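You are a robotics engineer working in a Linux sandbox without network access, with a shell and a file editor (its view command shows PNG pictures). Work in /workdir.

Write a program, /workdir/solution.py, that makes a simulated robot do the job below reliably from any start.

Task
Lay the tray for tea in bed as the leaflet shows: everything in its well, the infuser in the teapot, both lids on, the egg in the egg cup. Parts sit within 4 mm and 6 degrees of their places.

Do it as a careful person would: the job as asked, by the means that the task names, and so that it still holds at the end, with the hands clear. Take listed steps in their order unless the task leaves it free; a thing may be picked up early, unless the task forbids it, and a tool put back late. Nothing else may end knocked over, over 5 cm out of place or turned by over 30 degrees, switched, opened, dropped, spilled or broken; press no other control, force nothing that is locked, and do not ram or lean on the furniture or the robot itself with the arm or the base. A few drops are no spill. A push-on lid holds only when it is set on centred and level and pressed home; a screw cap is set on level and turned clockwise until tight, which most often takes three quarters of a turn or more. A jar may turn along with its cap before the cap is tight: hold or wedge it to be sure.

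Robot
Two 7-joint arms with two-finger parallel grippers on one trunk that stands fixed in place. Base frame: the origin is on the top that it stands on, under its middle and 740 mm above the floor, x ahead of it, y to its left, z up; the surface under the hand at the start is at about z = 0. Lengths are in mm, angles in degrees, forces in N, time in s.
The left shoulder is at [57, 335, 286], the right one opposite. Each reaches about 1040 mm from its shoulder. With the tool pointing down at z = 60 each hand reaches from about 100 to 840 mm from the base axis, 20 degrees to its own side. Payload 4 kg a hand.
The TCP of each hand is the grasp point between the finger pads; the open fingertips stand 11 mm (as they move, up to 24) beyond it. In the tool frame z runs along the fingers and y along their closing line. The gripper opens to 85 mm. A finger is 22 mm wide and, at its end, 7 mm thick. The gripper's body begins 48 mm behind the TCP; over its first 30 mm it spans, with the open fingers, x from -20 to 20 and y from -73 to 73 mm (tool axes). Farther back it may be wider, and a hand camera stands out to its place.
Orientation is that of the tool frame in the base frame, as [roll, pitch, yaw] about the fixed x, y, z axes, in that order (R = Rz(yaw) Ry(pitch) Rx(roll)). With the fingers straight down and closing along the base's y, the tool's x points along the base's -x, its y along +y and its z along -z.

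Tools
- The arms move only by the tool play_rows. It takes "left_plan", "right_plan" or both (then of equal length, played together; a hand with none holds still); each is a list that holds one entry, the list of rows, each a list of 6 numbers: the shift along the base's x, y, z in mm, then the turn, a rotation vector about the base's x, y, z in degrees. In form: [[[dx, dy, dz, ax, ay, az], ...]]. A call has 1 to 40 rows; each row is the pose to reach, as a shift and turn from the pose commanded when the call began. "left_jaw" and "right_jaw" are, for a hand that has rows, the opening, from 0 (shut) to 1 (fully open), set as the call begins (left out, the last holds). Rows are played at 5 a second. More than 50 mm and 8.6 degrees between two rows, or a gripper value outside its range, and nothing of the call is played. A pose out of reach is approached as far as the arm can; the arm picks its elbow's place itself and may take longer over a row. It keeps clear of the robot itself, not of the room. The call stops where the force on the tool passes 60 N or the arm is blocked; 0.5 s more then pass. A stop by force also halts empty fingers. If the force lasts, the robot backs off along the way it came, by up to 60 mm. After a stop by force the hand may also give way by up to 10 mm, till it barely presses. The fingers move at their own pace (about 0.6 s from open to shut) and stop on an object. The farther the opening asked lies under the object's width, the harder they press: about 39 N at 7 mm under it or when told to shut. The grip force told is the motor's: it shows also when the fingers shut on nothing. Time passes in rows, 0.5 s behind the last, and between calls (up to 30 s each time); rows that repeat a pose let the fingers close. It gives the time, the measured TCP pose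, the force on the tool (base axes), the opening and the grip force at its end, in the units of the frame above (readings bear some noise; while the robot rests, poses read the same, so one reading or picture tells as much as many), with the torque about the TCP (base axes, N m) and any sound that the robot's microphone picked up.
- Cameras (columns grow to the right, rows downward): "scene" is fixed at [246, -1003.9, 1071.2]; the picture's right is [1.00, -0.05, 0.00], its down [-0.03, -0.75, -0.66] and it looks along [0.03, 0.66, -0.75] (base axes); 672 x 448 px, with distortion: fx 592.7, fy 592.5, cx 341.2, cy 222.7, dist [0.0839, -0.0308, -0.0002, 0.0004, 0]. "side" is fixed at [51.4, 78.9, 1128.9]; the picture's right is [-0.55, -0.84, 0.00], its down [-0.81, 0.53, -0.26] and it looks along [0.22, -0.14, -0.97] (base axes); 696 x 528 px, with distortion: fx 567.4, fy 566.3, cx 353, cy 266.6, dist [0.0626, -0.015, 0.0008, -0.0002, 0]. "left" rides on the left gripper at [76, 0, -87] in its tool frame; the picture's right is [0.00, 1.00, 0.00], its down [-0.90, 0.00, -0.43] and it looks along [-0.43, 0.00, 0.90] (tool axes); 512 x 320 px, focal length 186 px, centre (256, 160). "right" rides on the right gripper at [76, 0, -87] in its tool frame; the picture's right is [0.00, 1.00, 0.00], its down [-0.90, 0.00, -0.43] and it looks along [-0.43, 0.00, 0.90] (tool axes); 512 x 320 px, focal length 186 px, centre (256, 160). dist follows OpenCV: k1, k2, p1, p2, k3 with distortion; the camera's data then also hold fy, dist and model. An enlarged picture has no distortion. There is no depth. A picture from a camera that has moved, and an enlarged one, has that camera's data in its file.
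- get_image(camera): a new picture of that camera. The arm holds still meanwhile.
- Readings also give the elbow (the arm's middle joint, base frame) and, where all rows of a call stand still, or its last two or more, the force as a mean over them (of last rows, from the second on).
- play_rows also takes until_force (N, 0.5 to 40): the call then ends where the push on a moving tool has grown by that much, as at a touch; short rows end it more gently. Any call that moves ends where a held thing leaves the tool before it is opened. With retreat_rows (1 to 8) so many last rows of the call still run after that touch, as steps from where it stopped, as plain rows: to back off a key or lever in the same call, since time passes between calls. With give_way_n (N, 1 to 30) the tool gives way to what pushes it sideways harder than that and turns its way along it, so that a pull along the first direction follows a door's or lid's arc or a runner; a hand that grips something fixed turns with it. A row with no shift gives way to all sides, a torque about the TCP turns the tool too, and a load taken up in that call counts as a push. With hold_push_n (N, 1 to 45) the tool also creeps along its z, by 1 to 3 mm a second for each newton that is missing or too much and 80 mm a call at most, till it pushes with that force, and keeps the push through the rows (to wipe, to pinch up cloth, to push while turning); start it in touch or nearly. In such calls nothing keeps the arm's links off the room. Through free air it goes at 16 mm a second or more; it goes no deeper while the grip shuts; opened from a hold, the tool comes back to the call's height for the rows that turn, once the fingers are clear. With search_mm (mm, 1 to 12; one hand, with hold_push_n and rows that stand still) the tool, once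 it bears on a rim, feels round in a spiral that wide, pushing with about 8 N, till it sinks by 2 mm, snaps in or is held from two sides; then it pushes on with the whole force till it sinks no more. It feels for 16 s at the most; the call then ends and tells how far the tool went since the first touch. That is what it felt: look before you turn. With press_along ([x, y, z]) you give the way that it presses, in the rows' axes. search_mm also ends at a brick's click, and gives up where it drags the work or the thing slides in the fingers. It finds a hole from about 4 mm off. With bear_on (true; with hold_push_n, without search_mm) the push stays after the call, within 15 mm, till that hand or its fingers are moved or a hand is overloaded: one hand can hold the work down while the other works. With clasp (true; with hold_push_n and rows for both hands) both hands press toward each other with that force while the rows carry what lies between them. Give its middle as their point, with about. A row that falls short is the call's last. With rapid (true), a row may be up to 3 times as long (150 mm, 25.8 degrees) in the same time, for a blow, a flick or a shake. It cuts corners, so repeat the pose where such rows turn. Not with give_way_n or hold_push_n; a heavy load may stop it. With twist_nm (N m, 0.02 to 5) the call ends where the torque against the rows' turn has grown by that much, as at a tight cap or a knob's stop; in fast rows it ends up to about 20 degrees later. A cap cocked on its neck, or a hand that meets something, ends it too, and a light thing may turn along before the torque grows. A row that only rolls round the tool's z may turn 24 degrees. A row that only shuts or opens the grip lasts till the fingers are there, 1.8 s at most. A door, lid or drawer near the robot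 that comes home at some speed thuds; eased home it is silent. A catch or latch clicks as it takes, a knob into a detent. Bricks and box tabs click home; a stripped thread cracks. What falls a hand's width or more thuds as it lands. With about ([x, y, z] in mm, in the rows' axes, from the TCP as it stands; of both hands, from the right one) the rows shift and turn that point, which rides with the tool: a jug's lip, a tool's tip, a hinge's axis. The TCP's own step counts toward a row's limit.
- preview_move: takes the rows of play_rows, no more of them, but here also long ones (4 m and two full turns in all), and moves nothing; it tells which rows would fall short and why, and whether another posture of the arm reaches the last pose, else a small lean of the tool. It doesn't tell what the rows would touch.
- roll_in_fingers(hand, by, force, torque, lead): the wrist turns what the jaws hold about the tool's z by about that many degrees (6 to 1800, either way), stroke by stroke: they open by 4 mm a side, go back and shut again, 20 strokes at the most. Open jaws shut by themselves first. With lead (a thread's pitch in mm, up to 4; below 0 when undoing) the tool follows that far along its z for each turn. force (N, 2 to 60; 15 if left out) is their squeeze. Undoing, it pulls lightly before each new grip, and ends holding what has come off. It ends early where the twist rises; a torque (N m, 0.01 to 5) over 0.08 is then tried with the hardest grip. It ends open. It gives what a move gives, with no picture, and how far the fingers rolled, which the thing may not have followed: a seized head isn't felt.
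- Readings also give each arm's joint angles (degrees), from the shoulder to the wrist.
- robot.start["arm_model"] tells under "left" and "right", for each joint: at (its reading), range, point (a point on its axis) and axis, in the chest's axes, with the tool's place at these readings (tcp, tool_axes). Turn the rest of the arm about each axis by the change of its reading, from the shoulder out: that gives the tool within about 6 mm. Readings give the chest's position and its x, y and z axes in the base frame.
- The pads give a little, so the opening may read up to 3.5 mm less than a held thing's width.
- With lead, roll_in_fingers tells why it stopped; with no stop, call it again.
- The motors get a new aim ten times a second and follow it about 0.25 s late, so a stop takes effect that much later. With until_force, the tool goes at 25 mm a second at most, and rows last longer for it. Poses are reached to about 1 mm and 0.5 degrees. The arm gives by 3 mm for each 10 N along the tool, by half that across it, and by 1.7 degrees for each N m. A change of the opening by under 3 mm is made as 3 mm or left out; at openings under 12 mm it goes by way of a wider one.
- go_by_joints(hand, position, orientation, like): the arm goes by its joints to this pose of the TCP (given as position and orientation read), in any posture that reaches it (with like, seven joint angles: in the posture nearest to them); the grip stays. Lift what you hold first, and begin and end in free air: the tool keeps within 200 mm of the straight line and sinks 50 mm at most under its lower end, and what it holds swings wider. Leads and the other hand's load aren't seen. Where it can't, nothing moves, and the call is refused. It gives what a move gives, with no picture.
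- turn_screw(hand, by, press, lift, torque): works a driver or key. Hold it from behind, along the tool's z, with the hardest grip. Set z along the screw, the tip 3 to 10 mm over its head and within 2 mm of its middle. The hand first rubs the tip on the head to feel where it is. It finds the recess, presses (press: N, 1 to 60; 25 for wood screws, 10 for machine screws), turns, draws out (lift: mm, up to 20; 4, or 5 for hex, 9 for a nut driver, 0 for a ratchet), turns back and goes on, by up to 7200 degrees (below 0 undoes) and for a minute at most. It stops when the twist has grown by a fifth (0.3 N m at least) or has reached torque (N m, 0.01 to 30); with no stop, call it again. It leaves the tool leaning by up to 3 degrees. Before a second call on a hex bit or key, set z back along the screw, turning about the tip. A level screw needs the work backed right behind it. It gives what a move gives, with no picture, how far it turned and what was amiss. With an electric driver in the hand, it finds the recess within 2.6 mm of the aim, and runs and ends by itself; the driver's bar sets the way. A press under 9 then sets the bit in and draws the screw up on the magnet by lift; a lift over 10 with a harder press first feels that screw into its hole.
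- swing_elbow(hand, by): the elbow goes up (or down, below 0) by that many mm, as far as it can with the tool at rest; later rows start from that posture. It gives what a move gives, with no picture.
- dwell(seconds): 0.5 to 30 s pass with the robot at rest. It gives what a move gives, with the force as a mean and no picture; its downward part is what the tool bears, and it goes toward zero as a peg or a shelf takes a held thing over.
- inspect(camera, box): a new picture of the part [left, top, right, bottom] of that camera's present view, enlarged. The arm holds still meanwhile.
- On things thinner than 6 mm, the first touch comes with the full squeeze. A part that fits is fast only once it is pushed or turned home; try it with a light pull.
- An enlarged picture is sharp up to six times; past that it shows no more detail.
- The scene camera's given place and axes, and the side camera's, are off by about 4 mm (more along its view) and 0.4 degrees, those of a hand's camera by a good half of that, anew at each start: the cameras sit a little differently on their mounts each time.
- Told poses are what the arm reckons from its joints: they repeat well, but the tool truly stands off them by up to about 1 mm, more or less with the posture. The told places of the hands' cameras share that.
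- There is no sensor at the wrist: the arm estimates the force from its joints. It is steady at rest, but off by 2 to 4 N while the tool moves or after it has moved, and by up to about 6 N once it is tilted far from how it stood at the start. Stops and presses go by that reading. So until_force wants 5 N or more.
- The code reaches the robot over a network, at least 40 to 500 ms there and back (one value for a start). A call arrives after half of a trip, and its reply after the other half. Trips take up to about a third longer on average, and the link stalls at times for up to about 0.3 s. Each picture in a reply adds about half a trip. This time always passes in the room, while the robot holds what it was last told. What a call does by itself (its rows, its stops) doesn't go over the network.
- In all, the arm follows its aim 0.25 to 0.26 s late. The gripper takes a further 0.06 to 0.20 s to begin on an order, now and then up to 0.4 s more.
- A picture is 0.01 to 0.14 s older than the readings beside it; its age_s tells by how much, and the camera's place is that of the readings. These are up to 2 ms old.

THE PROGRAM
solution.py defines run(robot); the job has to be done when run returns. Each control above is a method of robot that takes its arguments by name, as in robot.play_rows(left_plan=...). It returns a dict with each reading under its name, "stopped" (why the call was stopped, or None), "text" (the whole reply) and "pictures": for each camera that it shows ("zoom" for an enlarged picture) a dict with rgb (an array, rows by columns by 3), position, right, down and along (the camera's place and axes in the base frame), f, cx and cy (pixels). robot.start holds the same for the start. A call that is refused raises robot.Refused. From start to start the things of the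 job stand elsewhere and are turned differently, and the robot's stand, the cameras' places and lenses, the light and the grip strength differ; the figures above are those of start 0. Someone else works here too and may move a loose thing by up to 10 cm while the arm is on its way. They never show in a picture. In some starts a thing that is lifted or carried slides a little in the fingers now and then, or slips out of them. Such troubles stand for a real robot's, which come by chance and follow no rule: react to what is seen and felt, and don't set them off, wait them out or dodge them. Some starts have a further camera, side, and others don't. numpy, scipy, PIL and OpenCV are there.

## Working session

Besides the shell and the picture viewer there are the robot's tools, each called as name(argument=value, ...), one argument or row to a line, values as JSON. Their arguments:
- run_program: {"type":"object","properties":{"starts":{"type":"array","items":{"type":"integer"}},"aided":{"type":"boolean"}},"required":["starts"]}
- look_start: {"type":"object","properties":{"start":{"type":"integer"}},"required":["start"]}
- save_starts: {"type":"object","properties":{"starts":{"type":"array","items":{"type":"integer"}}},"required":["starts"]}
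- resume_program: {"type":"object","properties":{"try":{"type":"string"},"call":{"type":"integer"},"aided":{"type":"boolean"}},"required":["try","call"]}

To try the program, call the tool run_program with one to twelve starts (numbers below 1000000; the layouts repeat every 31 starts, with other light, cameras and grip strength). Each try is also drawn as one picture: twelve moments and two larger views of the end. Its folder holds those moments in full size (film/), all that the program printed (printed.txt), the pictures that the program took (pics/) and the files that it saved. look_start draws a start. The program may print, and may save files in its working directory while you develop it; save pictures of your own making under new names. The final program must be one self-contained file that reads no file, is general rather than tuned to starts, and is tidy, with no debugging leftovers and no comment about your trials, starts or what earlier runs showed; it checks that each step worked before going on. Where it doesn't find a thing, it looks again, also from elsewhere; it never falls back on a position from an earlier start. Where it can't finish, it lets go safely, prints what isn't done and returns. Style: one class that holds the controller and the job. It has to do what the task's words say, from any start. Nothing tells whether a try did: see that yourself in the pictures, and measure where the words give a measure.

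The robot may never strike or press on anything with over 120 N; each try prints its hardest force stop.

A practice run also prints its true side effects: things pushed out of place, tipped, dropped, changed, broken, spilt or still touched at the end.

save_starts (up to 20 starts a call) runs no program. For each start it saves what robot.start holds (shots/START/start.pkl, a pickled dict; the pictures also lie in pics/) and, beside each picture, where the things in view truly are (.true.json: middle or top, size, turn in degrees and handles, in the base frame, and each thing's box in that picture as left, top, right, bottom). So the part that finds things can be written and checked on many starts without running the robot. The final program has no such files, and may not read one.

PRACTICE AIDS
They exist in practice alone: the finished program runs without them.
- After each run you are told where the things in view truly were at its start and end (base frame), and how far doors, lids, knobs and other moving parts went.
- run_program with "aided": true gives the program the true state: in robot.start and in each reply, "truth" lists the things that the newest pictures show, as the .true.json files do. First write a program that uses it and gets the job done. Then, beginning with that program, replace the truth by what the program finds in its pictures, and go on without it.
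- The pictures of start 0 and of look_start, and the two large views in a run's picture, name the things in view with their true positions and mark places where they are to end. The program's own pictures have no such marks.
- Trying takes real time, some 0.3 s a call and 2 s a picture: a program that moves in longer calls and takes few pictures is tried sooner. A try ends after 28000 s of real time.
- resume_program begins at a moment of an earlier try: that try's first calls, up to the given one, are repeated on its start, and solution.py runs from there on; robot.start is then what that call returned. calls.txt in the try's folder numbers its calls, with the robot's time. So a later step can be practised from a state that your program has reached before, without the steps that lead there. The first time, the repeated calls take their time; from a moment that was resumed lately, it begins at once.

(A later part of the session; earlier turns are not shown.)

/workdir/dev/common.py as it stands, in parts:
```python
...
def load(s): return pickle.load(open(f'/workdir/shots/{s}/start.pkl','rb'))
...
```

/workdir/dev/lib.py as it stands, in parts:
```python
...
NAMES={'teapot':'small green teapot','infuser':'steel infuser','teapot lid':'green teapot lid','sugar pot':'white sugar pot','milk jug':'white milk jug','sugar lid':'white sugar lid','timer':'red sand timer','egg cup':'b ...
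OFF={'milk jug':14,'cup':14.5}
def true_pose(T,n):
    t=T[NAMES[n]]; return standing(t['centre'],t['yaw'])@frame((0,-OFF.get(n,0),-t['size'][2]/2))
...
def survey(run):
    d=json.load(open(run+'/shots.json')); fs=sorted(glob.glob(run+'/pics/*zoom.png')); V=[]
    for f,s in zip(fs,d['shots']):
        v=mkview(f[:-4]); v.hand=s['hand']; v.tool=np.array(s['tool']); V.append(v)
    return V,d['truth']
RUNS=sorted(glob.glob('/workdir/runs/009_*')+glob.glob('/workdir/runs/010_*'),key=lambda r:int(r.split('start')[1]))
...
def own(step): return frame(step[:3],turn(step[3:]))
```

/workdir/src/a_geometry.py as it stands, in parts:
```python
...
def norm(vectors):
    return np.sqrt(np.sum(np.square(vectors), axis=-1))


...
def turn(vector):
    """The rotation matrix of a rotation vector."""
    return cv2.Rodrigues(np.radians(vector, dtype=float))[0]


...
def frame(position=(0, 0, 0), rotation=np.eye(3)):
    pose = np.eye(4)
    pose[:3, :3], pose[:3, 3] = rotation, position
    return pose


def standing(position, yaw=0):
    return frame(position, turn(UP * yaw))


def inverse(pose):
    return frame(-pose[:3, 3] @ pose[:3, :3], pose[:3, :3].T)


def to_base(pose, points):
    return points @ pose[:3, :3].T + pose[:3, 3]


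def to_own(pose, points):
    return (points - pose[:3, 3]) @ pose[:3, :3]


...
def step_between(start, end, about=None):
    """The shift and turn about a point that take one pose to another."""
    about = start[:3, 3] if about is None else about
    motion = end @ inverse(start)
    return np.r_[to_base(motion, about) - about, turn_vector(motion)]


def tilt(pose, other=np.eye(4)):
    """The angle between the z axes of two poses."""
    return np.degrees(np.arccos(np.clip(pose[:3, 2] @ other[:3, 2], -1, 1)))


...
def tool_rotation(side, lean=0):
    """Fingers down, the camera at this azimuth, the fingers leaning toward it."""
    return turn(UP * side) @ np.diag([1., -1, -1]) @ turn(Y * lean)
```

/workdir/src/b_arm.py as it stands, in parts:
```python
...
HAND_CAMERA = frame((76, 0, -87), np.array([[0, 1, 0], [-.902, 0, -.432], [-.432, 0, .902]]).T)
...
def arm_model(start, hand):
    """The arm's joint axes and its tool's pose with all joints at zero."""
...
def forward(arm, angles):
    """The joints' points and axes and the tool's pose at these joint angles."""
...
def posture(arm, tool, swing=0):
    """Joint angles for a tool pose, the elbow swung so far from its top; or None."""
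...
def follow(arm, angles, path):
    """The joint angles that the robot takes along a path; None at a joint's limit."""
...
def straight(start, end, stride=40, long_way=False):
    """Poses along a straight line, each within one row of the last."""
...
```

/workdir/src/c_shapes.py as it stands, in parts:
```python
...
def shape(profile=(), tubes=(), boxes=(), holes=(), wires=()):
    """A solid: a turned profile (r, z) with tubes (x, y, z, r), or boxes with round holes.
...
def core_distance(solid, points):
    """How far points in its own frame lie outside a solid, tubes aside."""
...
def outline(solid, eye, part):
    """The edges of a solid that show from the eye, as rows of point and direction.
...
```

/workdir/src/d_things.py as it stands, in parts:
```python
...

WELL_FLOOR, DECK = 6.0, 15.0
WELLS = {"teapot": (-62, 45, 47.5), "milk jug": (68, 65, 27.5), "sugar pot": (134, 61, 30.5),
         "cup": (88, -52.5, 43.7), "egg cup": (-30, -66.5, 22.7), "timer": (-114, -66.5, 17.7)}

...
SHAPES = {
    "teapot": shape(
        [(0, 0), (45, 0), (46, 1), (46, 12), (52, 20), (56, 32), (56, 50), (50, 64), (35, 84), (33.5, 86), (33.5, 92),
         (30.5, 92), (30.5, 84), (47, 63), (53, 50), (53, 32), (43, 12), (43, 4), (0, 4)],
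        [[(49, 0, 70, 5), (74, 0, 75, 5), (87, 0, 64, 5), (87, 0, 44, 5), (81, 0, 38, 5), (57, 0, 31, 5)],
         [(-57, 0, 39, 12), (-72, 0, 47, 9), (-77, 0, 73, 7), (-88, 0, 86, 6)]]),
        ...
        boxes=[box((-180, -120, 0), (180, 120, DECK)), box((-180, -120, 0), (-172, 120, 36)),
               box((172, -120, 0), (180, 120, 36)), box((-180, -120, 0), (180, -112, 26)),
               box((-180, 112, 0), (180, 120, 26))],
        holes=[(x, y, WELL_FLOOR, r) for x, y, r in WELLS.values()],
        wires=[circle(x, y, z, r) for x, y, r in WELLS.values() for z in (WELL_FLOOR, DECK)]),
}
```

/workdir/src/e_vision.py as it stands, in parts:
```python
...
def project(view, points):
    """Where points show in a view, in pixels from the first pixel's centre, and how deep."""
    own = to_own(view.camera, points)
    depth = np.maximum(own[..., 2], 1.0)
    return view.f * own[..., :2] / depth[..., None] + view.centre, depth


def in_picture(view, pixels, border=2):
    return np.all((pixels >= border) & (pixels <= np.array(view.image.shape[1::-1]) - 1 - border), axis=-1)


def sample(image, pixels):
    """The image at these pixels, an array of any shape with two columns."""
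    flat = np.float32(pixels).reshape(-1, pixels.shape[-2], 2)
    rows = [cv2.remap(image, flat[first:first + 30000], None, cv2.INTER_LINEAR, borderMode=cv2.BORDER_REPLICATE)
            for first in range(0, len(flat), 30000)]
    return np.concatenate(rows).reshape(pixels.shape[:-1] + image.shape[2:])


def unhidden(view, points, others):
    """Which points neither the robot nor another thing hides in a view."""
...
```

View /workdir/out/a.png

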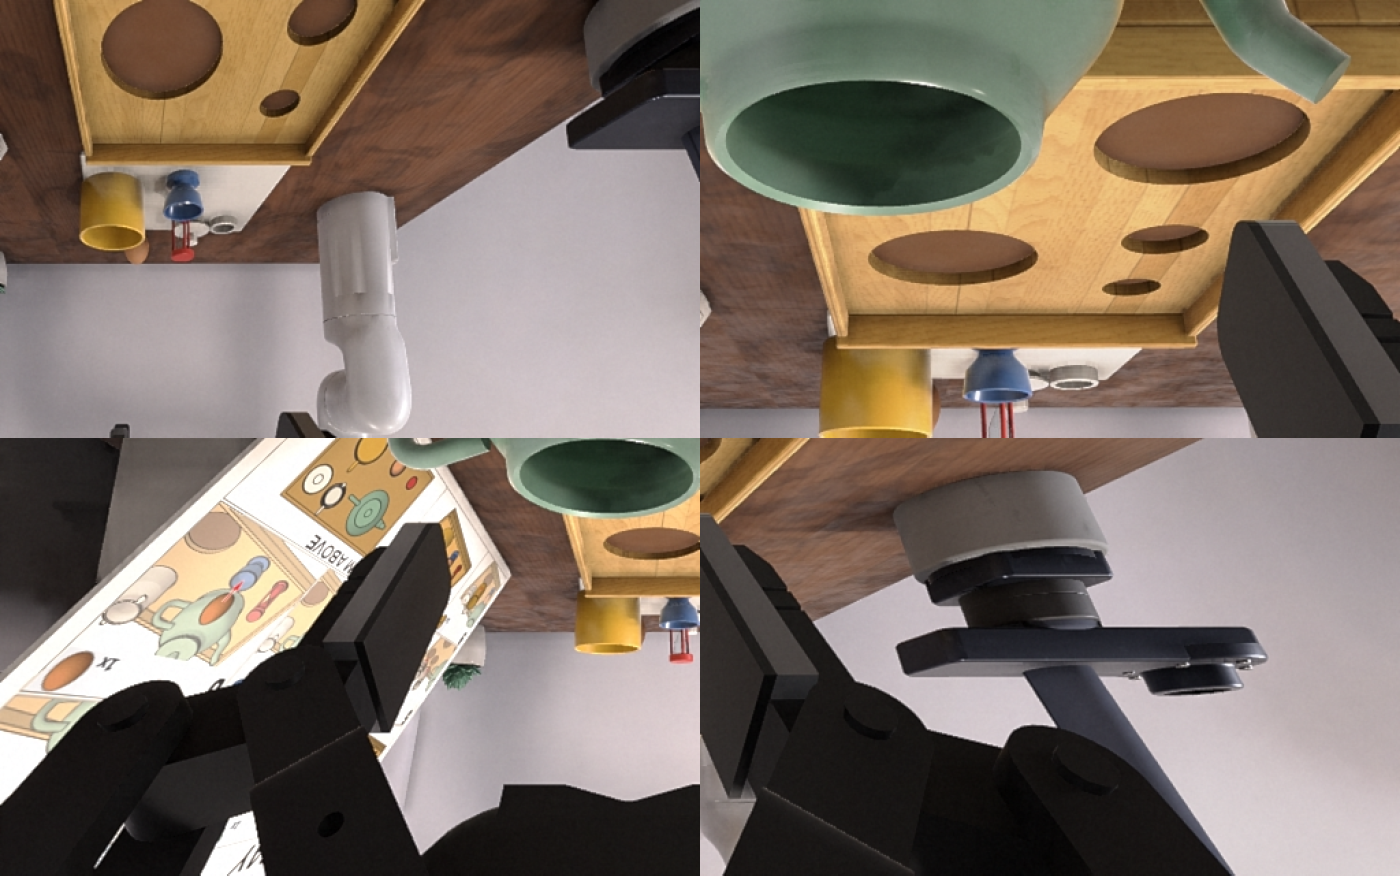

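```bash
cd /workdir && python - <<'E'
import re
s=open('src/d_things.py').read()
s=s.replace('''WELL_FLOOR, DECK = 6.0, 15.0
WELLS = {"teapot": (-62, 45, 47.5), "milk jug": (68, 65, 27.5), "sugar pot": (134, 61, 30.5),
         "cup": (88, -52.5, 43.7), "egg cup": (-30, -66.5, 22.7), "timer": (-114, -66.5, 17.7)}''','''WELL_FLOOR, DECK = 6.5, 14.0
WELLS = {"teapot": (-62, 46, 47.5), "milk jug": (68, 66, 27.5), "sugar pot": (135, 62, 30.5),
         "cup": (88, -52, 43.5), "egg cup": (-30, -66, 22.5), "timer": (-115, -66, 17.5)}''')
s=s.replace("(180, -112, 26)","(180, -112, 30)").replace("(180, 120, 26)","(180, 120, 30)")
s=s.replace('''for z in (WELL_FLOOR, DECK)]),
''','''for z in (WELL_FLOOR, DECK)]
        + [[(-165, y, 30), (165, y, 30)] for y in (-120, -112, 112, 120)]
        + [[(x, -110, 36), (x, 110, 36)] for x in (-180, -172, 172, 180)]),
    "leaflet": shape(
        boxes=[box((-210, 0, 0), (210, 5, 301), frame((0, -97, 5), turn(X * -30.7))),
               box((-210, -96, 0), (210, 97, 5)), box((-200, 30, 0), (200, 97, 205))],
        wires=[[(-210, -97, 5), (210, -97, 5)], [(-210, 57, 264), (210, 57, 264)],
               [(-210, -97, 5), (-210, 57, 264)], [(210, -97, 5), (210, 57, 264)]]),
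''')
open('src/d_things.py','w').write(s)
E
cat > /tmp/t.py <<'E'
exec(open('/workdir/dev/lib.py').read())
import pickle; cal=pickle.load(open('out/cal.pkl','rb'))
def colour(S,pose,v,others):
    L=outline(S,to_own(pose,v.camera[:3,3]),'body'); P=to_base(pose,L[:,:3]); c=P.mean(0); P=c+(P-c)*.8
    ok=unhidden(v,P,others)
    if ok.mean()<.8: return None
    return np.median(sample(v.image,project(v,P[ok])[0][None])[0],0)
def chroma(c): c=np.log(np.array(c)+4); return np.array([c[0]-c[1],c[2]-c[1],c[1]])
C={}; FIT={}
for run in RUNS:
    V,T=survey(run); cam,tray=cal[run]; leaf=standing((*T['tea tray leaflet']['centre'][:2],0),T['tea tray leaflet']['yaw'])
    for v in V: v.camera=v.told@own(cam[v.hand])
    ref={}; tab={}
    for h in('left','right'):
        G=np.array(list(product(range(-160,161,10),range(-100,101,10),[14])),float); G=G[core_distance(SHAPES['tray'],G)<.5]; G=to_base(tray,G)
        ref[h]=chroma(np.median(np.vstack([sample(v.image,project(v,G)[0][None])[0][in_picture(v,project(v,G)[0])] for v in V if v.hand==h]),0))
    poses={n:true_pose(T,n) for n in list(NAMES)[:10]}; out=[]
    for n,g in poses.items():
        others=[(SHAPES[m],p) for m,p in poses.items() if m!=n]+[(SHAPES['tray'],tray),(SHAPES['leaflet'],leaf)]
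        r=fit(SHAPES[n],g,V,others,8,[4,4,4,10,10,3]); t=T[NAMES[n]]
        d=to_base(r.pose,np.array([0,OFF.get(n,0),t['size'][2]/2]))-t['centre']
        out.append('%s %.1f %.2f t%d/%d'%(n,norm(d),r.score,tilt(r.pose),t['tilt'])); FIT[run,n]=r.pose
        if t['tilt']<1: C.setdefault('d '+n,[]).append(d)
        for v in V:
            c=colour(SHAPES[n],r.pose,v,others)
            if c is not None: C.setdefault(n,[]).append(chroma(c)-ref[v.hand]); C.setdefault('raw '+n,[]).append(chroma(c))
    C.setdefault('ref',[]).extend(ref.values())
    for v in V[:2]+V[7:9]: C.setdefault('table',[]).append(chroma(np.median(v.image[:100,:150 if v.hand=='left' else 400].reshape(-1,3),0))-ref[v.hand])
    print(run[-8:],' | '.join(out))
for n in sorted(C):
    if not n.startswith('raw'): a=np.array(C[n]); print('%-14s'%n,len(a),a.mean(0),a.std(0),a.min(0),a.max(0))
pickle.dump(FIT,open('out/fits.pkl','wb'))
E
python /tmp/t.py
```

```text
0_start4 teapot 2.4 0.44 t0/0 | infuser 4.4 0.53 t0/0 | teapot lid 2.7 0.48 t16/16 | sugar pot 1.8 0.58 t0/0 | milk jug 7.0 0.60 t0/0 | sugar lid 1.0 0.43 t1/0 | timer 2.2 0.47 t1/0 | egg cup 0.9 0.42 t0/0 | egg 7.5 0.51 t8/98 | cup 1.4 0.46 t0/0
0_start5 teapot 4.6 0.41 t2/0 | infuser 2.1 0.66 t0/0 | teapot lid 2.0 0.58 t1/0 | sugar pot 2.0 0.59 t0/0 | milk jug 4.4 0.61 t0/0 | sugar lid 0.9 0.65 t1/0 | timer 1.5 0.58 t0/0 | egg cup 1.1 0.62 t2/0 | egg 1.9 0.78 t8/0 | cup 0.5 0.58 t0/0
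0_start6 teapot 2.0 0.47 t0/0 | infuser 1.3 0.54 t12/13 | teapot lid 0.7 0.67 t0/0 | sugar pot 1.1 0.58 t0/0 | milk jug 5.3 0.54 t0/0 | sugar lid 1.9 0.57 t1/0 | timer 1.4 0.56 t0/0 | egg cup 1.5 0.53 t1/0 | egg 4.5 0.53 t19/76 | cup 1.2 0.58 t0/0
9_start8 teapot 1.4 0.44 t0/0 | infuser 0.7 0.62 t0/0 | teapot lid 8.1 0.74 t12/0 | sugar pot 1.0 0.60 t0/0 | milk jug 4.8 0.54 t0/0 | sugar lid 0.8 0.48 t1/0 | timer 0.3 0.53 t0/0 | egg cup 1.0 0.61 t1/0 | egg 2.7 0.70 t11/0 | cup 0.7 0.53 t0/0
_start12 teapot 1.8 0.52 t0/0 | infuser 1.0 0.71 t0/0 | teapot lid 1.3 0.57 t0/0 | sugar pot 1.4 0.67 t9/10 | milk jug 5.5 0.69 t0/0 | sugar lid 0.7 0.62 t1/0 | timer 1.3 0.56 t0/0 | egg cup 1.4 0.58 t1/0 | egg 1.6 0.66 t11/0 | cup 1.0 0.53 t0/0
_start13 teapot 2.2 0.42 t0/0 | infuser 1.5 0.71 t1/0 | teapot lid 1.7 0.41 t3/0 | sugar pot 2.1 0.53 t9/9 | milk jug 5.6 0.53 t0/0 | sugar lid 1.6 0.52 t1/0 | timer 2.6 0.44 t0/0 | egg cup 1.5 0.40 t1/0 | egg 8.5 0.44 t8/98 | cup 1.5 0.41 t0/0
_start14 teapot 1.8 0.53 t0/0 | infuser 1.5 0.75 t0/0 | teapot lid 0.9 0.58 t0/0 | sugar pot 1.2 0.63 t0/0 | milk jug 4.8 0.72 t0/0 | sugar lid 0.6 0.68 t1/0 | timer 0.7 0.61 t0/0 | egg cup 1.4 0.57 t1/0 | egg 1.1 0.71 t8/1 | cup 0.5 0.60 t0/0
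_start17 teapot 1.6 0.45 t0/0 | infuser 1.0 0.62 t0/0 | teapot lid 1.2 0.49 t1/0 | sugar pot 1.7 0.65 t9/10 | milk jug 4.8 0.66 t0/0 | sugar lid 0.7 0.54 t1/0 | timer 1.0 0.52 t1/0 | egg cup 3.1 0.61 t1/0 | egg 2.0 0.67 t11/0 | cup 0.6 0.54 t0/0
_start21 teapot 1.3 0.54 t0/0 | infuser 1.3 0.66 t0/0 | teapot lid 1.9 0.65 t0/0 | sugar pot 0.8 0.68 t14/15 | milk jug 5.3 0.70 t0/0 | sugar lid 1.3 0.68 t1/0 | timer 1.4 0.57 t0/0 | egg cup 1.7 0.54 t1/0 | egg 1.0 0.70 t9/0 | cup 0.9 0.60 t0/0
_start22 teapot 2.6 0.49 t0/0 | infuser 1.8 0.54 t0/0 | teapot lid 1.3 0.56 t1/0 | sugar pot 1.5 0.67 t0/0 | milk jug 6.8 0.67 t0/0 | sugar lid 1.1 0.57 t1/0 | timer 1.6 0.52 t0/0 | egg cup 0.8 0.54 t2/0 | egg 2.4 0.65 t9/0 | cup 1.0 0.51 t0/0
_start23 teapot 1.5 0.48 t0/0 | infuser 1.0 0.59 t12/13 | teapot lid 0.9 0.64 t0/0 | sugar pot 0.7 0.65 t0/0 | milk jug 5.3 0.55 t0/0 | sugar lid 1.4 0.55 t21/21 | timer 1.2 0.56 t0/0 | egg cup 0.8 0.56 t1/0 | egg 6.1 0.52 t6/98 | cup 1.0 0.58 t0/0
_start28 teapot 1.1 0.48 t0/0 | infuser 0.8 0.68 t0/0 | teapot lid 0.3 0.55 t24/23 | sugar pot 0.4 0.63 t0/0 | milk jug 5.2 0.58 t0/0 | sugar lid 1.1 0.57 t2/0 | timer 1.4 0.60 t1/0 | egg cup 0.8 0.59 t11/13 | egg 1.8 0.59 t8/0 | cup 0.8 0.54 t0/0
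cup            42 [ 0.13 -0.74 -0.65] [0.05 0.22 0.14] [ 0.03 -1.05 -1.11] [ 0.26 -0.14 -0.33]
d cup          12 [0.19 0.24 0.12] [0.71 0.34 0.48] [-0.85 -0.46 -0.45] [1.26 0.72 1.31]
d egg          7 [-0.2  -0.16  1.4 ] [1.06 0.5  0.78] [-1.6  -1.27  0.32] [1.21 0.26 2.58]
d egg cup      11 [ 0.36 -0.06 -0.69] [0.8  0.44 0.91] [-0.87 -1.29 -1.44] [1.9  0.33 2.06]
d infuser      10 [-0.63 -0.27 -0.61] [0.71 0.92 1.19] [-1.55 -1.54 -3.87] [0.71 1.62 0.39]
d milk jug     12 [0.21 0.21 1.  ] [3.14 4.29 0.57] [-4.58 -6.35 -0.25] [4.56 5.41 2.01]
d sugar lid    11 [ 0.1   0.21 -0.5 ] [0.66 0.32 0.64] [-0.96 -0.28 -1.64] [1.15 0.79 0.56]
d sugar pot    8 [-0.52 -0.21  0.44] [0.7  0.71 0.51] [-1.4  -1.13 -0.32] [0.39 0.9  1.05]
d teapot       12 [-0.08 -0.19  1.66] [0.73 0.93 0.87] [-1.69 -2.04  0.98] [1.28 1.56 4.33]
d teapot lid   10 [0.19 0.24 0.44] [1.09 0.86 2.47] [-1.26 -0.76 -1.65] [2.43 1.83 7.56]
d timer        12 [0.51 0.04 0.44] [0.77 0.32 1.04] [-0.54 -0.62 -1.64] [2.18 0.69 2.14]
egg            30 [ 0.13  0.09 -0.31] [0.03 0.02 0.13] [ 0.07  0.06 -0.54] [0.18 0.15 0.01]
egg cup        37 [-0.55  0.87 -1.11] [0.08 0.05 0.14] [-0.69  0.77 -1.39] [-0.27  0.96 -0.83]
infuser        30 [-0.2   0.51 -0.12] [0.03 0.05 0.42] [-0.28  0.43 -0.73] [-0.14  0.61  0.62]
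milk jug       28 [-0.17  0.44 -0.23] [0.01 0.03 0.16] [-0.18  0.38 -0.64] [-0.13  0.49  0.04]
ref            24 [ 0.23 -0.5   4.87] [0.03 0.05 0.13] [ 0.16 -0.58  4.55] [ 0.3  -0.39  5.13]
sugar lid      33 [-0.18  0.43  0.36] [0.02 0.03 0.09] [-0.27  0.39  0.18] [-0.16  0.49  0.64]
sugar pot      29 [-0.17  0.44 -0.2 ] [0.01 0.04 0.21] [-0.2   0.32 -0.98] [-0.15  0.51  0.11]
table          48 [ 0.06  0.27 -0.81] [0.14 0.09 0.31] [-0.46  0.11 -1.19] [ 0.19  0.52 -0.01]
teapot         13 [-0.49  0.29 -1.07] [0.05 0.07 0.21] [-0.57  0.2  -1.29] [-0.37  0.46 -0.59]
teapot lid     31 [-0.38  0.38  0.13] [0.03 0.04 0.1 ] [-0.43  0.28 -0.08] [-0.33  0.43  0.32]
timer          38 [ 0.6   0.39 -0.88] [0.1  0.05 0.17] [ 0.37  0.3  -1.24] [ 0.78  0.5  -0.62]
```

```bash
cd /workdir && sed -i "s/'milk jug':14/'milk jug':9/" dev/lib.py && cat > /tmp/t.py <<'E'
exec(open('/workdir/dev/lib.py').read())
np.set_printoptions(precision=3)
for run in RUNS[:4]:
    V,T=survey(run)
    for h in('left','right'):
        a=np.array([step_between(HAND_CAMERA,inverse(v.tool)@v.told) for v in V if v.hand==h]); print(h,a.mean(0),a.std(0),V[0].f,V[0].centre)
st=load(0); a=arm_model(st,'right')
for p in((350,-100,200),(500,-400,150),(220,-400,150)):
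  for s0,s1 in((-90,85),(0,90),(0,170)):
    T=frame(p,tool_rotation(s0)); q=posture(a,T); tr=follow(a,q,straight(T,frame(p,tool_rotation(s1)))); 
    if tr: print(p,s0,s1,tr[-1].round(),forward(a,q)[0][3].round(),forward(a,tr[-1])[0][3].round())
print(st['pictures']['left'].keys())
E
python /tmp/t.py
```

```text
left [-0.16  -0.08  -0.133  0.026  0.123  0.064] [0.31  0.197 0.446 0.041 0.053 0.036] 312.4 [255.5 269. ]
right [-0.122  0.606  0.114  0.029  0.112  0.07 ] [0.19  0.504 0.173 0.039 0.033 0.041] 312.4 [255.5 269. ]
left [-0.493 -0.146 -0.048  0.005  0.095  0.067] [0.293 0.293 0.281 0.04  0.04  0.027] 312.4 [255.5 269. ]
right [-0.242 -0.35   0.148  0.001  0.094  0.082] [0.31  0.455 0.134 0.04  0.049 0.039] 312.4 [255.5 269. ]
left [-0.299 -0.321  0.085  0.018  0.118 -0.014] [0.209 0.319 0.139 0.066 0.03  0.027] 312.4 [255.5 269. ]
right [ 0.115 -0.303  0.172  0.011  0.105 -0.   ] [0.483 0.328 0.105 0.028 0.053 0.031] 312.4 [255.5 269. ]
left [-0.12  -0.247 -0.191 -0.016  0.084  0.029] [0.338 0.276 0.128 0.03  0.058 0.039] 312.4 [255.5 269. ]
right [ 0.078  0.235  0.181 -0.001  0.085  0.031] [0.482 0.189 0.196 0.024 0.054 0.033] 312.4 [255.5 269. ]
(350, -100, 200) -90 85 [ 11.  19. -36. 109.  14.  56.  33.] [ 152. -264.  691.] [ 195. -311.  684.]
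(350, -100, 200) 0 90 [ 24.  17. -17. 109.   6.  55.  45.] [ 152. -264.  691.] [ 171. -286.  689.]
(350, -100, 200) 0 170 [ 11.  19. -35. 109.  13.  56. 118.] [ 152. -264.  691.] [ 194. -310.  684.]
(500, -400, 150) -90 85 [-39.  37. -46.  99.  31.  58.  66.] [ 257. -367.  656.] [ 249. -491.  626.]
(500, -400, 150) 0 90 [-25.  31. -24. 100.  15.  53.  86.] [ 257. -367.  656.] [ 250. -426.  649.]
(500, -400, 150) 0 170 [-38.  36. -45.  99.  30.  57. 152.] [ 257. -367.  656.] [ 249. -487.  628.]Traceback (most recent call last):
  File "/tmp/t.py", line 10, in <module>
    T=frame(p,tool_rotation(s0)); q=posture(a,T); tr=follow(a,q,straight(T,frame(p,tool_rotation(s1))));
                                                     ~~~~~~^^^^^^^^^^^^^^^^^^^^^^^^^^^^^^^^^^^^^^^^^^^^
  File "/workdir/src/b_arm.py", line 73, in follow
    points, axes, tool = forward(arm, angles)
                         ~~~~~~~^^^^^^^^^^^^^
  File "/workdir/src/b_arm.py", line 33, in forward
    for joint, angle in enumerate(angles):
                        ~~~~~~~~~^^^^^^^^
TypeError: 'NoneType' object is not iterable
```

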